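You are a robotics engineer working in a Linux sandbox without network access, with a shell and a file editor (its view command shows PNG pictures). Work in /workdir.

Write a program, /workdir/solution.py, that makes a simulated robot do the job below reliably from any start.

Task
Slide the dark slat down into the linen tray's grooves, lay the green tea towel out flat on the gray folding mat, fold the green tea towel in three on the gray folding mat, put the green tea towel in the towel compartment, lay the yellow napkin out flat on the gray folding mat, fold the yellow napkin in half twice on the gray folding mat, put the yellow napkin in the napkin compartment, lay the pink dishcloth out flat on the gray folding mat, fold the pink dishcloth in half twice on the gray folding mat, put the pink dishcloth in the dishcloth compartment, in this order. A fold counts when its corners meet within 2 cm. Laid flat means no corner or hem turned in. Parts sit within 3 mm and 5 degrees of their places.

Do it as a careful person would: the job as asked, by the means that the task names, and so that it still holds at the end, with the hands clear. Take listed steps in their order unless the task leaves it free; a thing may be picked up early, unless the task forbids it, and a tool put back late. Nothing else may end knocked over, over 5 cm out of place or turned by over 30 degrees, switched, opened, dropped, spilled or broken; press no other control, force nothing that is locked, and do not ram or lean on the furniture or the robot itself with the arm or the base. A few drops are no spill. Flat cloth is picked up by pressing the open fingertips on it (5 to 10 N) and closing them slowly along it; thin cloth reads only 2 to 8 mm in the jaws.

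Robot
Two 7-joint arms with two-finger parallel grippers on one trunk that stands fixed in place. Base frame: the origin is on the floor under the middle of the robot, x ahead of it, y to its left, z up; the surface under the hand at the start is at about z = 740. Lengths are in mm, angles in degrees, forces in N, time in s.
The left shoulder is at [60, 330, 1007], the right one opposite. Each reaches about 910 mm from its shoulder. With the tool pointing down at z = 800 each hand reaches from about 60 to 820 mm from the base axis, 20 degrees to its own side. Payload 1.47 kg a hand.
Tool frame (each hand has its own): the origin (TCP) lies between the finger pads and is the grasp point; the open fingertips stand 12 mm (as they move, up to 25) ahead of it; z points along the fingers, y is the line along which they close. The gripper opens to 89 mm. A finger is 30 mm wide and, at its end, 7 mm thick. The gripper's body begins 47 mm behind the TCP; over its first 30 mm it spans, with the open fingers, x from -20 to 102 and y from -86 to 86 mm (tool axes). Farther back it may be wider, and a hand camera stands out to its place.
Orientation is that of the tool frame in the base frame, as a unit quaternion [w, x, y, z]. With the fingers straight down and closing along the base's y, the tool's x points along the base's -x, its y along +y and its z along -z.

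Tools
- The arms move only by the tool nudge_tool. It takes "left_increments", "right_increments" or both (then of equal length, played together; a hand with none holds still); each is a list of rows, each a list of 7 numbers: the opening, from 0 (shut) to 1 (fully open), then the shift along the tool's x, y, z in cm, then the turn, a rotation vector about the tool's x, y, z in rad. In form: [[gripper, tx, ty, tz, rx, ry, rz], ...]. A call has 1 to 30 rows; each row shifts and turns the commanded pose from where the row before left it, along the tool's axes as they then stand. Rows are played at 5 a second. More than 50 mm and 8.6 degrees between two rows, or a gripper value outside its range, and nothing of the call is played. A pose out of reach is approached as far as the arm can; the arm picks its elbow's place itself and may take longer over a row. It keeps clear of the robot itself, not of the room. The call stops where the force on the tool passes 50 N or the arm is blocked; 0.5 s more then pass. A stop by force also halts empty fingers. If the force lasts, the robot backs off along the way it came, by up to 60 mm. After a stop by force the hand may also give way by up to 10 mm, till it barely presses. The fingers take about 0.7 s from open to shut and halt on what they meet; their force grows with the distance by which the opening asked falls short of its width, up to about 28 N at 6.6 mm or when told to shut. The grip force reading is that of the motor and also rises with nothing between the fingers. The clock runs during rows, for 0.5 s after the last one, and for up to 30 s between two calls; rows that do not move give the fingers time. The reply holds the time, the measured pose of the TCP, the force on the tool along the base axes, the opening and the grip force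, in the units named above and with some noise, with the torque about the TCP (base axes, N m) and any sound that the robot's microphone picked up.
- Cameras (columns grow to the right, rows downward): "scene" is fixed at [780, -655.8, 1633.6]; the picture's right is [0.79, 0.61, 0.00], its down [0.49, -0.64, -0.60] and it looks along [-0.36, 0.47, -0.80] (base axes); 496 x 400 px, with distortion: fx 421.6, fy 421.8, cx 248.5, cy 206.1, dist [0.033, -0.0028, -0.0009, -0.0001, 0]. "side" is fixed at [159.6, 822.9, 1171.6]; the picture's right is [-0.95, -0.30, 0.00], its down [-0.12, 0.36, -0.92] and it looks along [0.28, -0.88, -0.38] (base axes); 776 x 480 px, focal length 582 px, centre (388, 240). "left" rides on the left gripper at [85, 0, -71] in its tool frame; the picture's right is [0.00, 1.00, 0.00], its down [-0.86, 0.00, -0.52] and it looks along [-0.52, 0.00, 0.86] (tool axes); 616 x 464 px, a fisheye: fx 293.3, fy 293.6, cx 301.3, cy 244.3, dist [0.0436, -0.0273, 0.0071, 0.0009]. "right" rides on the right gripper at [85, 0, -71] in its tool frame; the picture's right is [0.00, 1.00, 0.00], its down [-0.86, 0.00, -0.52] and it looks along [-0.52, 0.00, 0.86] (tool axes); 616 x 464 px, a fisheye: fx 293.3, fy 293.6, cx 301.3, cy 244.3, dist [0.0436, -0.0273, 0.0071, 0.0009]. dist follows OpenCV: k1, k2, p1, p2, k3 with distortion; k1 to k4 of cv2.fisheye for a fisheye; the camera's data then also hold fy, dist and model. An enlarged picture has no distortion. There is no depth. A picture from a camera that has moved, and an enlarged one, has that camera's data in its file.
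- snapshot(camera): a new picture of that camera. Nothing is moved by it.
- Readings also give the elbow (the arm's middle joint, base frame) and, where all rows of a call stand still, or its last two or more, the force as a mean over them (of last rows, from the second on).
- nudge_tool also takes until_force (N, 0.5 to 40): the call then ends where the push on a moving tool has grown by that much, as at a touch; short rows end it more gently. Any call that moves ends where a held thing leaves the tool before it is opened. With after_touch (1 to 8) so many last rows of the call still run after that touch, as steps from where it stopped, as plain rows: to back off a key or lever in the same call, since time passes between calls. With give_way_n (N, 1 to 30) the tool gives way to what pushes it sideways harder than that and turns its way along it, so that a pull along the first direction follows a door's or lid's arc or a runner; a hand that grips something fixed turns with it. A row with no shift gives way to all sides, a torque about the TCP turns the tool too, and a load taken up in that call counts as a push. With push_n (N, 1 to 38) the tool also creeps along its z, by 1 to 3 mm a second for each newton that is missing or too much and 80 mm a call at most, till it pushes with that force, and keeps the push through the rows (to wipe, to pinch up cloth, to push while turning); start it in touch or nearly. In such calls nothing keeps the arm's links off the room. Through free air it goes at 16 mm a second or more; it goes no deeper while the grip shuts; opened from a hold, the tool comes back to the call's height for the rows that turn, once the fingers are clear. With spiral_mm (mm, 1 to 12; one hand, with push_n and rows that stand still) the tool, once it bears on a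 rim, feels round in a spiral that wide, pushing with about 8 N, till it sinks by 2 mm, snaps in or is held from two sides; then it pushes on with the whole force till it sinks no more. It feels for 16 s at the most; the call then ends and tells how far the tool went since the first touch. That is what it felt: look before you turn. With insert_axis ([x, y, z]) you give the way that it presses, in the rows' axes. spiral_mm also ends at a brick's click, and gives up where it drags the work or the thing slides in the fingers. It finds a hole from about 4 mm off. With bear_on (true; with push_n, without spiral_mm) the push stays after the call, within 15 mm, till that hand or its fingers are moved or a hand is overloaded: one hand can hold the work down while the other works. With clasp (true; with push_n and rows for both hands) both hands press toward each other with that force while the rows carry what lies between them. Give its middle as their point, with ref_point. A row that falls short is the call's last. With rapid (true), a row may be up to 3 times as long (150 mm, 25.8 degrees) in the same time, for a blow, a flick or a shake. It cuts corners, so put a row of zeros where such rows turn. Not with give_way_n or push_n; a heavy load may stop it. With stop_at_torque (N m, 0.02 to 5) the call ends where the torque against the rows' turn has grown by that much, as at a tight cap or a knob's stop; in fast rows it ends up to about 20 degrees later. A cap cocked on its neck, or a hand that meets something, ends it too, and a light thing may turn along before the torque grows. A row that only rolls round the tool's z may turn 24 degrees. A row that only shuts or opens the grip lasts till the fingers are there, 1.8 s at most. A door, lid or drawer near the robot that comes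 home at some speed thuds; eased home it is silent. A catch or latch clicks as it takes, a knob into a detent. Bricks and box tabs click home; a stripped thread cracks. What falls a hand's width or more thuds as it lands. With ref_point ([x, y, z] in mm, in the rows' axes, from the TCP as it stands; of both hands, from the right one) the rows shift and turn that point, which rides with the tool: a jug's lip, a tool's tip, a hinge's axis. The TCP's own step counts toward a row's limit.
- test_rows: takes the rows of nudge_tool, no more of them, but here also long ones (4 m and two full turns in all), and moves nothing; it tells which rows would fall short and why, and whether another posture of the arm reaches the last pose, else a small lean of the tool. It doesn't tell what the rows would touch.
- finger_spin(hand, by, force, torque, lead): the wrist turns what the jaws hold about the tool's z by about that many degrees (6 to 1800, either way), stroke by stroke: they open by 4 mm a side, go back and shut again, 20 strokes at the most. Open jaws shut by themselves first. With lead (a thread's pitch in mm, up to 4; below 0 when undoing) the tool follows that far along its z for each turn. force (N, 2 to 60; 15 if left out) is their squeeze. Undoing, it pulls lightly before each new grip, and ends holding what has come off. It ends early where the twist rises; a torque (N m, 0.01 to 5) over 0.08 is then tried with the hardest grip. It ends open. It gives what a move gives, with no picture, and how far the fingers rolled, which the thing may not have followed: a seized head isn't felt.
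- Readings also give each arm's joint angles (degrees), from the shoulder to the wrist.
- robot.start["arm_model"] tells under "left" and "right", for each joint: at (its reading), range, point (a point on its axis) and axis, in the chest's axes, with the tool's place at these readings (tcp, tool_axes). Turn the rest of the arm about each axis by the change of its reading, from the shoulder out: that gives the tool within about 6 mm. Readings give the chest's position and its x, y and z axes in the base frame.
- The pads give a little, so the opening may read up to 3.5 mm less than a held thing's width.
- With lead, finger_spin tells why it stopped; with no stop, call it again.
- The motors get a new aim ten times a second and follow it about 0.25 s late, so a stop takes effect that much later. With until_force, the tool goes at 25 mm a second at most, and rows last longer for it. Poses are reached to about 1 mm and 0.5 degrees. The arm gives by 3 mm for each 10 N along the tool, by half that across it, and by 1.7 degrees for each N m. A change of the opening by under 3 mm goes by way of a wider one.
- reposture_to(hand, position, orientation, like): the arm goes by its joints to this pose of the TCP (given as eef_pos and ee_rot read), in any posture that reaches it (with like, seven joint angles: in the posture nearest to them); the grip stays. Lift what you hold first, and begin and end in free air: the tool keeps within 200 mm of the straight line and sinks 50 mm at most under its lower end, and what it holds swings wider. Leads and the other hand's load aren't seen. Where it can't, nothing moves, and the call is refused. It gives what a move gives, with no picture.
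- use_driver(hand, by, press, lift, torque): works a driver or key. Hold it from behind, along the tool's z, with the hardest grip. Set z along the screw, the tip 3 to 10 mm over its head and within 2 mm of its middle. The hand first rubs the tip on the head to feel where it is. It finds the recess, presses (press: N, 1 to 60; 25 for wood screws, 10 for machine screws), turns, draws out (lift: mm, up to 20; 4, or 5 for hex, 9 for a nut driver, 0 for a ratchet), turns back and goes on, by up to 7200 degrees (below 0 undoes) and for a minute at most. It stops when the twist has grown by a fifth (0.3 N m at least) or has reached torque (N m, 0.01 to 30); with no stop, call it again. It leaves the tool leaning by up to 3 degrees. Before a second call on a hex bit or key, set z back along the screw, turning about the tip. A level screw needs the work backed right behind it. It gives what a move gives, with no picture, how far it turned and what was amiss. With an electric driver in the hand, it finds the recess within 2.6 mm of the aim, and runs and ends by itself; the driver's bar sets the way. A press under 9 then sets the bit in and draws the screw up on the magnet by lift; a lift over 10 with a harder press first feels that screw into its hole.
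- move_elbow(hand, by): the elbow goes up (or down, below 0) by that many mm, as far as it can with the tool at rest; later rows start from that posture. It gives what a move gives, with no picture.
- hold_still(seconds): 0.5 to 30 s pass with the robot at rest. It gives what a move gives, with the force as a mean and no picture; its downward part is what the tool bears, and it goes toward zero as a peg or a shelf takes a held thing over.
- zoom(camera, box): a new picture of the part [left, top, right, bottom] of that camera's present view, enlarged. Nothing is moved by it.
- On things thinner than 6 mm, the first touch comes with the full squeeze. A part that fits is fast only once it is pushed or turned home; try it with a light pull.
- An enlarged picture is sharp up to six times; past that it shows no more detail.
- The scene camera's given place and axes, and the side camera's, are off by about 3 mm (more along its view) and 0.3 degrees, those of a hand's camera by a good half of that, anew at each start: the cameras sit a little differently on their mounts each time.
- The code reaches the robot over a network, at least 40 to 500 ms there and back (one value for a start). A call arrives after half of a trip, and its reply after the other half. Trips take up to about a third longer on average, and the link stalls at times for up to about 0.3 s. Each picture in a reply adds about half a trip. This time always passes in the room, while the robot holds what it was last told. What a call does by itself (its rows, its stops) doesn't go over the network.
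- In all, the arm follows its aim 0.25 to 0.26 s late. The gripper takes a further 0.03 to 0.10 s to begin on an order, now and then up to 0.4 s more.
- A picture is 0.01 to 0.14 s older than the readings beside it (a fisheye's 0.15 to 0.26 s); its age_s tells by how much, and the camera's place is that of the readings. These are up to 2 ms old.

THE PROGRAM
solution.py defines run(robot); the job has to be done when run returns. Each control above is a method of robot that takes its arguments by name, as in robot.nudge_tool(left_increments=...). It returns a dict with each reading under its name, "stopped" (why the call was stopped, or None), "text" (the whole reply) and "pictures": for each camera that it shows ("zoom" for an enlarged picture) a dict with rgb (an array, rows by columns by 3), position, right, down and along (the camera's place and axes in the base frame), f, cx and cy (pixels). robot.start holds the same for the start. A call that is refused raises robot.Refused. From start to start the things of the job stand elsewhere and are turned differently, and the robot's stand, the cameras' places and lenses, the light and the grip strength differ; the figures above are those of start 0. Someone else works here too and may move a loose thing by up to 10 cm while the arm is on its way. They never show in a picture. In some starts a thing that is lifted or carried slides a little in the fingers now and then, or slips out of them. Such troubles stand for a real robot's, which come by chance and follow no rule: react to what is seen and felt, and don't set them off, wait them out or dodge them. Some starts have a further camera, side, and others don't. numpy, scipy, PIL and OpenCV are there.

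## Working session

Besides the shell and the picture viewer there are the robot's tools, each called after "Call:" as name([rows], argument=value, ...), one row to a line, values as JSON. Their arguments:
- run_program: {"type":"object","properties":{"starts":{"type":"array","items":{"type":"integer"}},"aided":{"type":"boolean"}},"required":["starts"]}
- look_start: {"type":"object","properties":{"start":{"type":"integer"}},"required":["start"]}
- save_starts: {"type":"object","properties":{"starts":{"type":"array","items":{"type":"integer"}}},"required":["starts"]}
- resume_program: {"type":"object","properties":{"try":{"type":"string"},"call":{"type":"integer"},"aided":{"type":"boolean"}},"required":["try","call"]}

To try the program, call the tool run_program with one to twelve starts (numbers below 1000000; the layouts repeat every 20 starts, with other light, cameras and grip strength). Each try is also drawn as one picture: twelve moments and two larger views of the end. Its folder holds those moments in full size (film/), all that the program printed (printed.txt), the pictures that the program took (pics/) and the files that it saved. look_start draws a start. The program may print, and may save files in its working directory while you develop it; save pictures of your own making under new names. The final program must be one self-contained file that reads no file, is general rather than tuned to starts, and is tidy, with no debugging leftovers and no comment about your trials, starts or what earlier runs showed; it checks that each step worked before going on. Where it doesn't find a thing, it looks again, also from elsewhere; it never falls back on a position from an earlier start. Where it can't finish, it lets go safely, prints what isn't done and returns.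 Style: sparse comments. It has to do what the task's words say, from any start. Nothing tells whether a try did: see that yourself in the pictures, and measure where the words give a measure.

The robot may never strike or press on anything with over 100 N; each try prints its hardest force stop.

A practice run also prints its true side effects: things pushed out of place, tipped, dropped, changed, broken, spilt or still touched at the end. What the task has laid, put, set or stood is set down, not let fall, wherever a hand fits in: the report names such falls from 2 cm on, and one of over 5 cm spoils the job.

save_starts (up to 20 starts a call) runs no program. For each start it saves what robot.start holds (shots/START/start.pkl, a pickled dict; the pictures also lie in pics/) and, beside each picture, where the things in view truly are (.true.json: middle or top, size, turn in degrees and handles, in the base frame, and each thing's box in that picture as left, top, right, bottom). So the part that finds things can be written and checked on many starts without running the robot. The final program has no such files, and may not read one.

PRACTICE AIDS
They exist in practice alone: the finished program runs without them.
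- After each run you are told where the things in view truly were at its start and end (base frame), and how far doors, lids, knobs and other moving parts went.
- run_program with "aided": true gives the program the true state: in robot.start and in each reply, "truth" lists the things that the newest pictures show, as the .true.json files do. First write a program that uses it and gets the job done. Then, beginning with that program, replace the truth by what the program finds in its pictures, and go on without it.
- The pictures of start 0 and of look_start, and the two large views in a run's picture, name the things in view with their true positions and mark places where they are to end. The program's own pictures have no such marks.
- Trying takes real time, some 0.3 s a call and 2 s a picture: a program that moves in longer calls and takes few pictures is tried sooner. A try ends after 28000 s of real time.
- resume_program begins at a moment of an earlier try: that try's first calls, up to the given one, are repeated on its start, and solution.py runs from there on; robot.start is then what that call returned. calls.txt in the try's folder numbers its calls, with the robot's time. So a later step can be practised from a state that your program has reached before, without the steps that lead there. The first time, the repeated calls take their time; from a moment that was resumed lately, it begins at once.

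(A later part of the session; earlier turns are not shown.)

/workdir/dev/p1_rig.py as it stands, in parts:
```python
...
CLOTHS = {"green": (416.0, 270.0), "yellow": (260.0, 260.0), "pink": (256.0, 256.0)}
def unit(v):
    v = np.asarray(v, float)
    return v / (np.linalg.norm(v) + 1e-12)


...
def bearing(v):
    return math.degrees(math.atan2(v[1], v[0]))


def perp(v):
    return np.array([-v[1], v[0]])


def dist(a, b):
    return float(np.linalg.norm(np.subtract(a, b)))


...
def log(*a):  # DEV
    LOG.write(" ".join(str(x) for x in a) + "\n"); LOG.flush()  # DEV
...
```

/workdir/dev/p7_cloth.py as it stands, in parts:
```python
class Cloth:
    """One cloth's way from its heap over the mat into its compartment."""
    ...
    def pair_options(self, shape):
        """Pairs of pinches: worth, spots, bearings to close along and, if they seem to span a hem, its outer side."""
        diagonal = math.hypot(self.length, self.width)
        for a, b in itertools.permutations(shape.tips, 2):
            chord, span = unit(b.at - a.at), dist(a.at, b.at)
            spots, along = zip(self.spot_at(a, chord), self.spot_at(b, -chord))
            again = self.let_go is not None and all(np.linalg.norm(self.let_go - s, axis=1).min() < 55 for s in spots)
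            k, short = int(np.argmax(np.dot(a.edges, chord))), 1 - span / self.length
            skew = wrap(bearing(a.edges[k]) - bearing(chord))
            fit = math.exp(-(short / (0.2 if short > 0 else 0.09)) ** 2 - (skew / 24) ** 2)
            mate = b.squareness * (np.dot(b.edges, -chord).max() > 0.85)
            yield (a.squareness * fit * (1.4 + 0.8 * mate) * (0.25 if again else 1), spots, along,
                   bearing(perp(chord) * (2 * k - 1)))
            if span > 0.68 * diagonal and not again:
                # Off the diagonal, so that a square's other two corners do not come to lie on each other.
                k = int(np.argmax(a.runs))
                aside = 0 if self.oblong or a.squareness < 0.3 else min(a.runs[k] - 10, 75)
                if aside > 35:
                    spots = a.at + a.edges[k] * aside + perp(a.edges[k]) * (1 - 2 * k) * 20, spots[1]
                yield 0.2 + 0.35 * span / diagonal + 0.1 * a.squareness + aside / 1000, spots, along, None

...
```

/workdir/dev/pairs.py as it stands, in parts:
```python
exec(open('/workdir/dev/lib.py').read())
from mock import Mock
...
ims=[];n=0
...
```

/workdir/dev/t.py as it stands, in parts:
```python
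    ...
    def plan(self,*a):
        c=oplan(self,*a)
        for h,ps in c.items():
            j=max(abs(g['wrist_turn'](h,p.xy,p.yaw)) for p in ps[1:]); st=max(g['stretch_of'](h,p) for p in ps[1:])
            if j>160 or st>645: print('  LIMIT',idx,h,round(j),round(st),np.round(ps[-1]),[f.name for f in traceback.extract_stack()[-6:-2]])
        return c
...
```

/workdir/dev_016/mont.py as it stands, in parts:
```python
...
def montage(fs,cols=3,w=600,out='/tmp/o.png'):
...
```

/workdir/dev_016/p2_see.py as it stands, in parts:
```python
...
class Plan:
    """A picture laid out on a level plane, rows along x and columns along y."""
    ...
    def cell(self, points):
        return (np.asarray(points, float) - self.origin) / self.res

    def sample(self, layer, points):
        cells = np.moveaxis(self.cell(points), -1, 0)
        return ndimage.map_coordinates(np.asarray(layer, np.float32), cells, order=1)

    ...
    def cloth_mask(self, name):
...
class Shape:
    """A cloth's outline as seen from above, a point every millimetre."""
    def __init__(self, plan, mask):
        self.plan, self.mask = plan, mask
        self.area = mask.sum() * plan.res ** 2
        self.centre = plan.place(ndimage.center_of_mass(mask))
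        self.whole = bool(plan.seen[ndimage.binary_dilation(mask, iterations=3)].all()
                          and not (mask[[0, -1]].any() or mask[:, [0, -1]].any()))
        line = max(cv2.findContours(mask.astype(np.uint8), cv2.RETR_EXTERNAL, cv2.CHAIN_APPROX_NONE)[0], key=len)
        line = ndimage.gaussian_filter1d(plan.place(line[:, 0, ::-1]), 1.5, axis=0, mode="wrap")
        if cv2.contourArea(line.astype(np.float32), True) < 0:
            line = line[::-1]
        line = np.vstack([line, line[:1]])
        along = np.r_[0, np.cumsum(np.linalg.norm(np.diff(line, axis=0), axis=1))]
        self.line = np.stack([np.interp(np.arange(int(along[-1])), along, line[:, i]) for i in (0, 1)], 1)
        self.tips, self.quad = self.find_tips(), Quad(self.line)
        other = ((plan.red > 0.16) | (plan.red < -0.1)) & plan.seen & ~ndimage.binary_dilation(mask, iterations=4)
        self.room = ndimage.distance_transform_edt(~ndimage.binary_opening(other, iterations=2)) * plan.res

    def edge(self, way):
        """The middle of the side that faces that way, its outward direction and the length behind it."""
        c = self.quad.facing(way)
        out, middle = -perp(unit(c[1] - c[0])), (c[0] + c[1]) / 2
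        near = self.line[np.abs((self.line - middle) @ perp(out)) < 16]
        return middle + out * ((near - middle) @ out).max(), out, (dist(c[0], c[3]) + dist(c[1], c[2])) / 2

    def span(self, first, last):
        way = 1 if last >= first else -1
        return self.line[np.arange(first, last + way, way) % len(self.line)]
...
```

View /tmp/o.png

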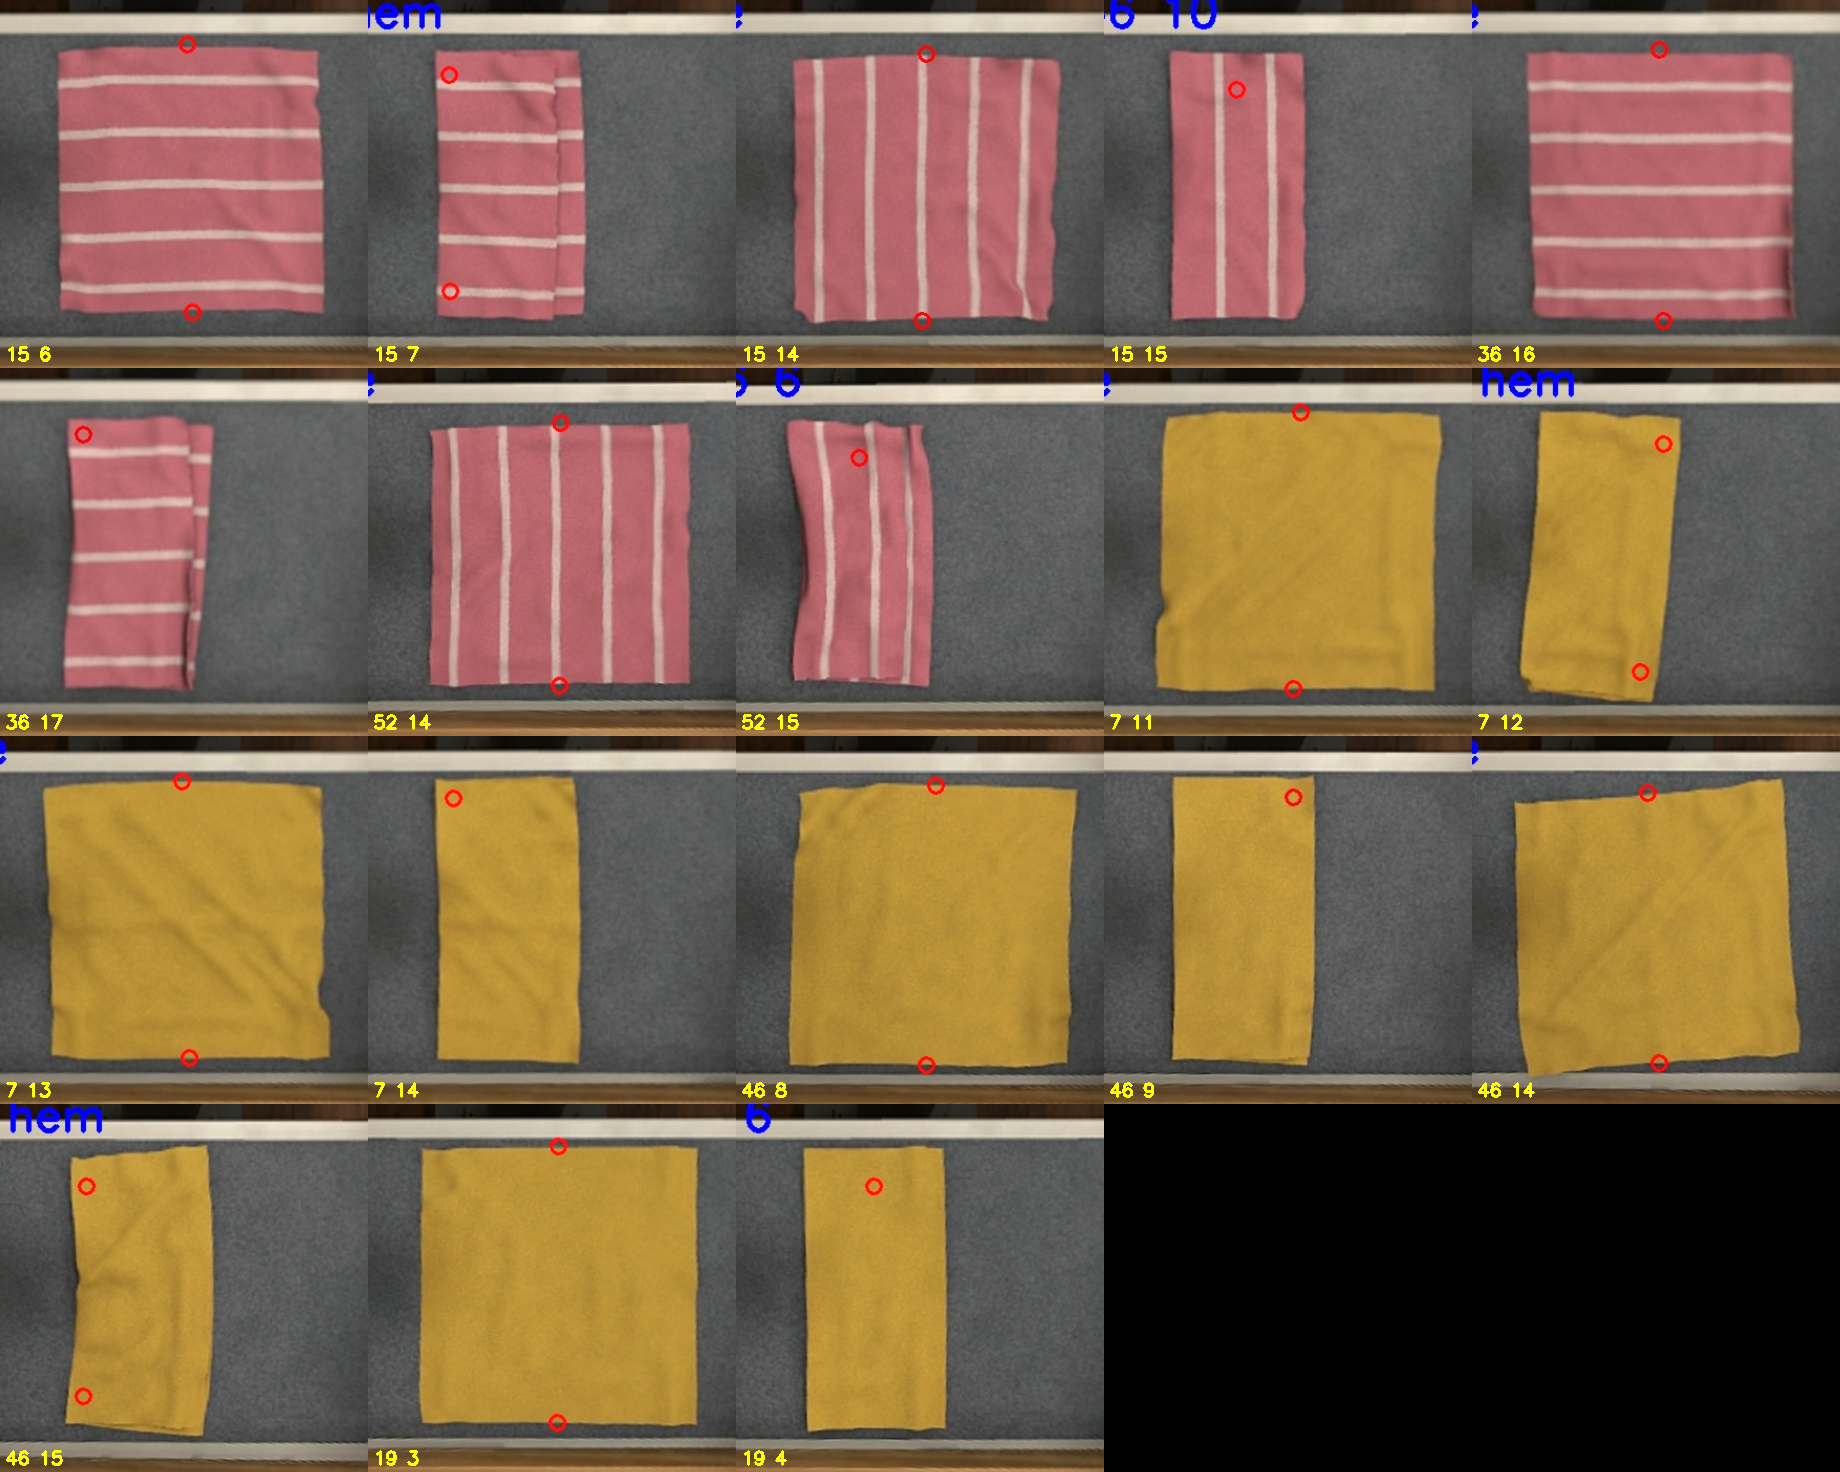

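```bash
cd /workdir; cp -r dev dev_017; cat dev/pairs.py; python3 - <<'EOF'
import re
p='/workdir/dev/p2_see.py'; s=open(p).read()
s=s.replace('''        self.room = ndimage.distance_transform_edt(~ndimage.binary_opening(other, iterations=2)) * plan.res
''','''        self.room = ndimage.distance_transform_edt(~ndimage.binary_opening(other, iterations=2)) * plan.res
        level = cv2.GaussianBlur(np.log(plan.light + 4), (0, 0), 1.0)
        self.slope = np.gradient(level) * ndimage.binary_erosion(mask, iterations=5)

    def weave(self, a, b):
        """Up to 1, how much of the pattern beside the line from a to b runs along it or across it."""
        points = np.linspace(a, b, 120)[:, None] + np.arange(-30, 31, 2)[:, None] * perp(unit(b - a))
        slope = self.plan.sample(self.slope[0], points) + 1j * self.plan.sample(self.slope[1], points)
        along = np.cos(4 * (np.angle(slope) - math.radians(bearing(b - a))))
        return float((along * np.abs(slope)).sum() / (np.abs(slope).sum() + 1e-9))
''')
open(p,'w').write(s)
EOF
cat > /tmp/w.py <<'EOF'
exec(open('/workdir/dev/lib.py').read())
import sys
name=sys.argv[1]; ims=[]
for a in sys.argv[2:]:
    s,ks=a.split(':')
    for k in ks.split(','):
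        im=cv2.imread(f'/workdir/runs/{s}/top{int(k):02d}.jpg')
        bad=((im[...,2]>170)&(im[...,1]<70)&(im[...,0]<70))|((im[...,0]>150)&(im[...,1]<70))
        im=cv2.inpaint(im,cv2.dilate(bad.astype(np.uint8),np.ones((5,5),np.uint8)),3,cv2.INPAINT_TELEA)
        pl=Plan.__new__(Plan); pl.origin=np.array([431-230.,-70-340]); pl.res=1.; pl.rgb=im[:,:,::-1].astype(np.float32); pl.seen=np.ones(im.shape[:2],bool)
        level=np.log(cv2.GaussianBlur(pl.rgb,(0,0),0.8)+4); pl.red,pl.blue=level[...,0]-level[...,1],level[...,2]-level[...,1]; pl.light=np.exp(level[...,1])-4
        sh=Shape(pl,pl.cloth_mask(name)); c=Cloth.__new__(Cloth); c.length,c.width=CLOTHS[name]; c.oblong=name=='green'; c.let_go=None; c.name=name
        opts=[o for o in sorted(c.pair_options(sh),key=lambda o:-o[0]) if o[3] is not None and o[0]>0.25]; seen=[]
        for o in opts:
            m=np.mean(o[1],0)
            if any(dist(m,q)<15 for q in seen): continue
            seen.append(m); P=lambda q:tuple(int(v) for v in pl.cell(q)[::-1])
            cv2.line(im,P(o[1][0]),P(o[1][1]),(0,0,255),1); cv2.putText(im,'%.1f w%.2f'%(o[0],sh.weave(*o[1])),P(0.7*o[1][0]+0.3*o[1][1]),0,0.65,(0,255,255),2)
        ims.append(im[10:400,60:620])
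montage(ims,5,380)
EOF
python3 /tmp/w.py green 017_start0:2,3 017_start13:2,3 017_start1:2,3,4,5,6,7,8,9,10 017_start12:2,3,4,5,6,7,8
```

```text
exec(open('/workdir/dev/lib.py').read())
from mock import Mock
name,pattern,skip=sys.argv[1],sys.argv[2],int(sys.argv[3]); hi=float(sys.argv[4]) if len(sys.argv)>4 else 0.85
bench=Bench(Rig(Mock(0,[[]]))); bench.tray=Box.level((654,-130),740,0,TRAY_SIZE); bench.mat=Box.level((401,-70),740,0,MAT_SIZE)
Cloth.save=lambda s,t,spots=():setattr(s,'text',t)
ims=[];n=0
for d in sorted(glob.glob(pattern)):
    fs=sorted(glob.glob(d+'/pics/*_right.png')+glob.glob(d+'/pics/*_left.png')); last=None
    for f in fs:
        j=json.load(open(f[:-4]+'.json')); p=j['position']
        if p[2]<1060 or abs(p[1]+70)>60 or p[0]>480 or f.split('/')[-1].startswith('000'): continue
        pic=load(f); view=(pic,clear_part(pic,89),white_of(pic))
        plan=Plan(view,(431,-70),(460,680),745); m=plan.cloth_mask(name); c=Cloth(bench,name)
        if not 0.22<m.sum()/c.length/c.width<hi: continue
        sh=Shape(plan,m)
        if not bench.mat.covers(sh.centre,20): continue
        n+=1
        if n<=skip: continue
        c.text='drag'; r=c.best_pair(sh); im=draw(sh)
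        if r:
            for h,g in r[0].grips(36).items():
                for k in (-1,1):
                    q=g.xy+perp(heading(g.yaw))*k*21; a,b=[tuple(int(v) for v in plan.cell(q+heading(g.yaw)*15*e)[::-1]) for e in (-1,1)]
                    cv2.line(im,a,b,(0,0,255) if h=='right' else (255,0,0),4)
        im=im[20:390,60:630].copy(); cv2.putText(im,'%d %s'%(n,c.text),(5,30),0,1.0,(0,255,255),2); ims.append(cv2.resize(im,None,fx=.56,fy=.56,interpolation=cv2.INTER_AREA))
        if len(ims)==36: break
    if len(ims)==36: break
while len(ims)%6: ims.append(ims[0]*0)
cv2.imwrite('/tmp/o.png',np.vstack([np.hstack(ims[i:i+6]) for i in range(0,len(ims),6)]))
```

View /tmp/o.png

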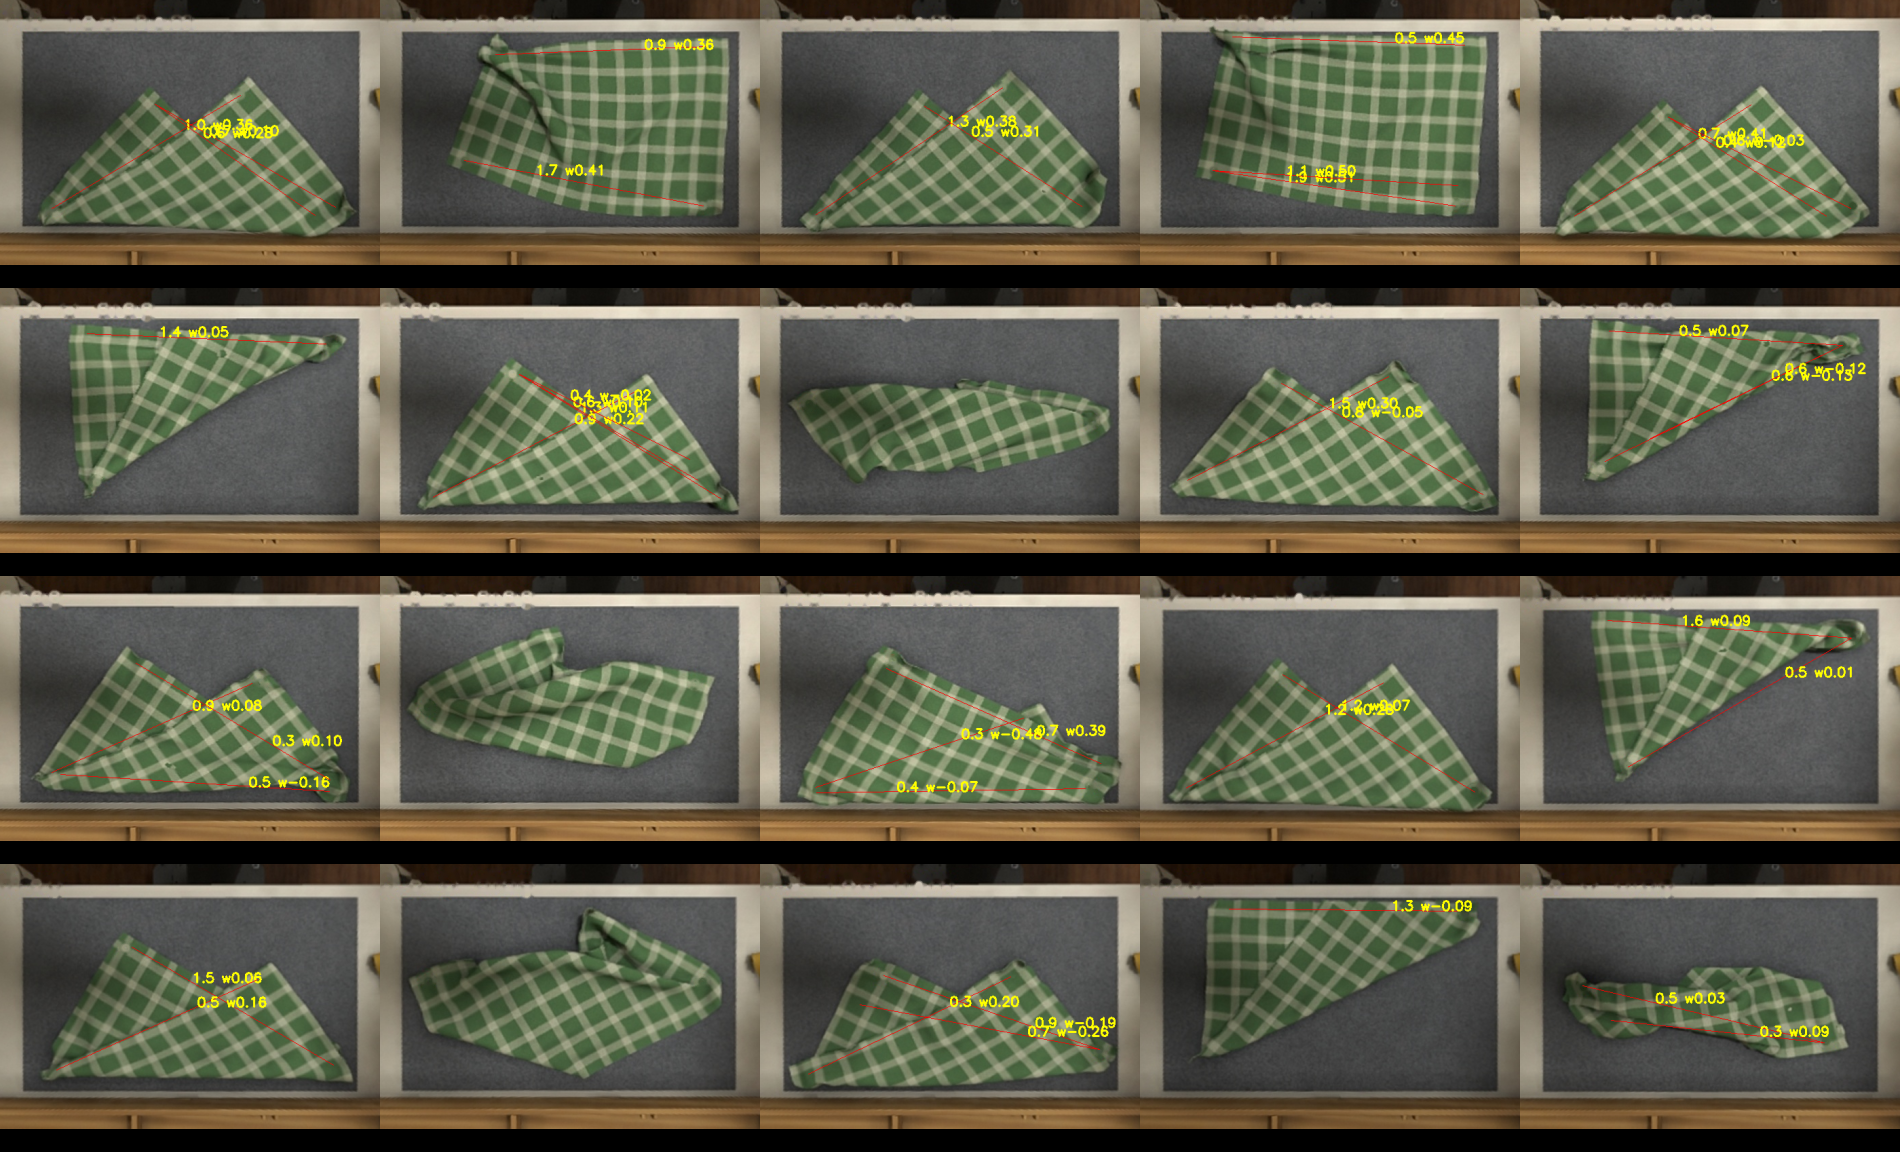

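```bash
cd /workdir; python3 - <<'EOF'
p='/workdir/dev/p2_see.py'; s=open(p).read()
a=s.index('    def weave(self'); b=s.index('    def edge(self')
s=s[:a]+'''    def weave(self, a, b, inward):
        """Up to 1, how well the pattern follows the line from a to b, on its inner side and in its worse half."""
        points = np.linspace(a, b, 120)[:, None] + np.arange(10, 50, 2)[:, None] * inward
        slope = self.plan.sample(self.slope[0], points) + 1j * self.plan.sample(self.slope[1], points)
        turned = (np.abs(slope) * np.exp(4j * (np.angle(slope) - math.radians(bearing(b - a))))).reshape(2, -1)
        return float((turned.real.sum(1) / (np.abs(turned).sum(1) + 1e-9)).min())

'''+s[b:]
open(p,'w').write(s)
p='/workdir/dev/p7_cloth.py'; s=open(p).read()
s=s.replace('''            yield (a.squareness * fit * (1.4 + 0.8 * mate) * (0.25 if again else 1), spots, along,
                   bearing(perp(chord) * (2 * k - 1)))
''','''            out, worth = perp(chord) * (2 * k - 1), a.squareness * fit * (1.4 + 0.8 * mate) * (0.25 if again else 1)
            if self.oblong and worth > 0.2:
                self.w = shape.weave(a.at, b.at, -out)  # DEV
                worth *= np.clip(0.35 + 3.5 * shape.weave(a.at, b.at, -out), 0.3, 1.3)
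            yield worth, spots, along, bearing(out)
''')
open(p,'w').write(s)
s=open('/tmp/w.py').read()
s=s.replace("opts=[o for o in sorted(c.pair_options(sh),key=lambda o:-o[0]) if","opts=[o for o in sorted([(*o,getattr(c,'w',0)) for o in c.pair_options(sh)],key=lambda o:-o[0]) if").replace("sh.weave(*o[1])","o[4]").replace("P(0.7*o[1][0]+0.3*o[1][1])","P(0.3*o[1][0]+0.7*o[1][1]+[12*len(seen),-60])").replace("o[0]>0.25","o[0]>0.15")
open('/tmp/w.py','w').write(s)
EOF
python3 /tmp/w.py green 017_start0:2,3 017_start13:2,3 017_start1:2,3,4,6,7,8,10 017_start12:2,3,4,6
```

```text
(no output)
```

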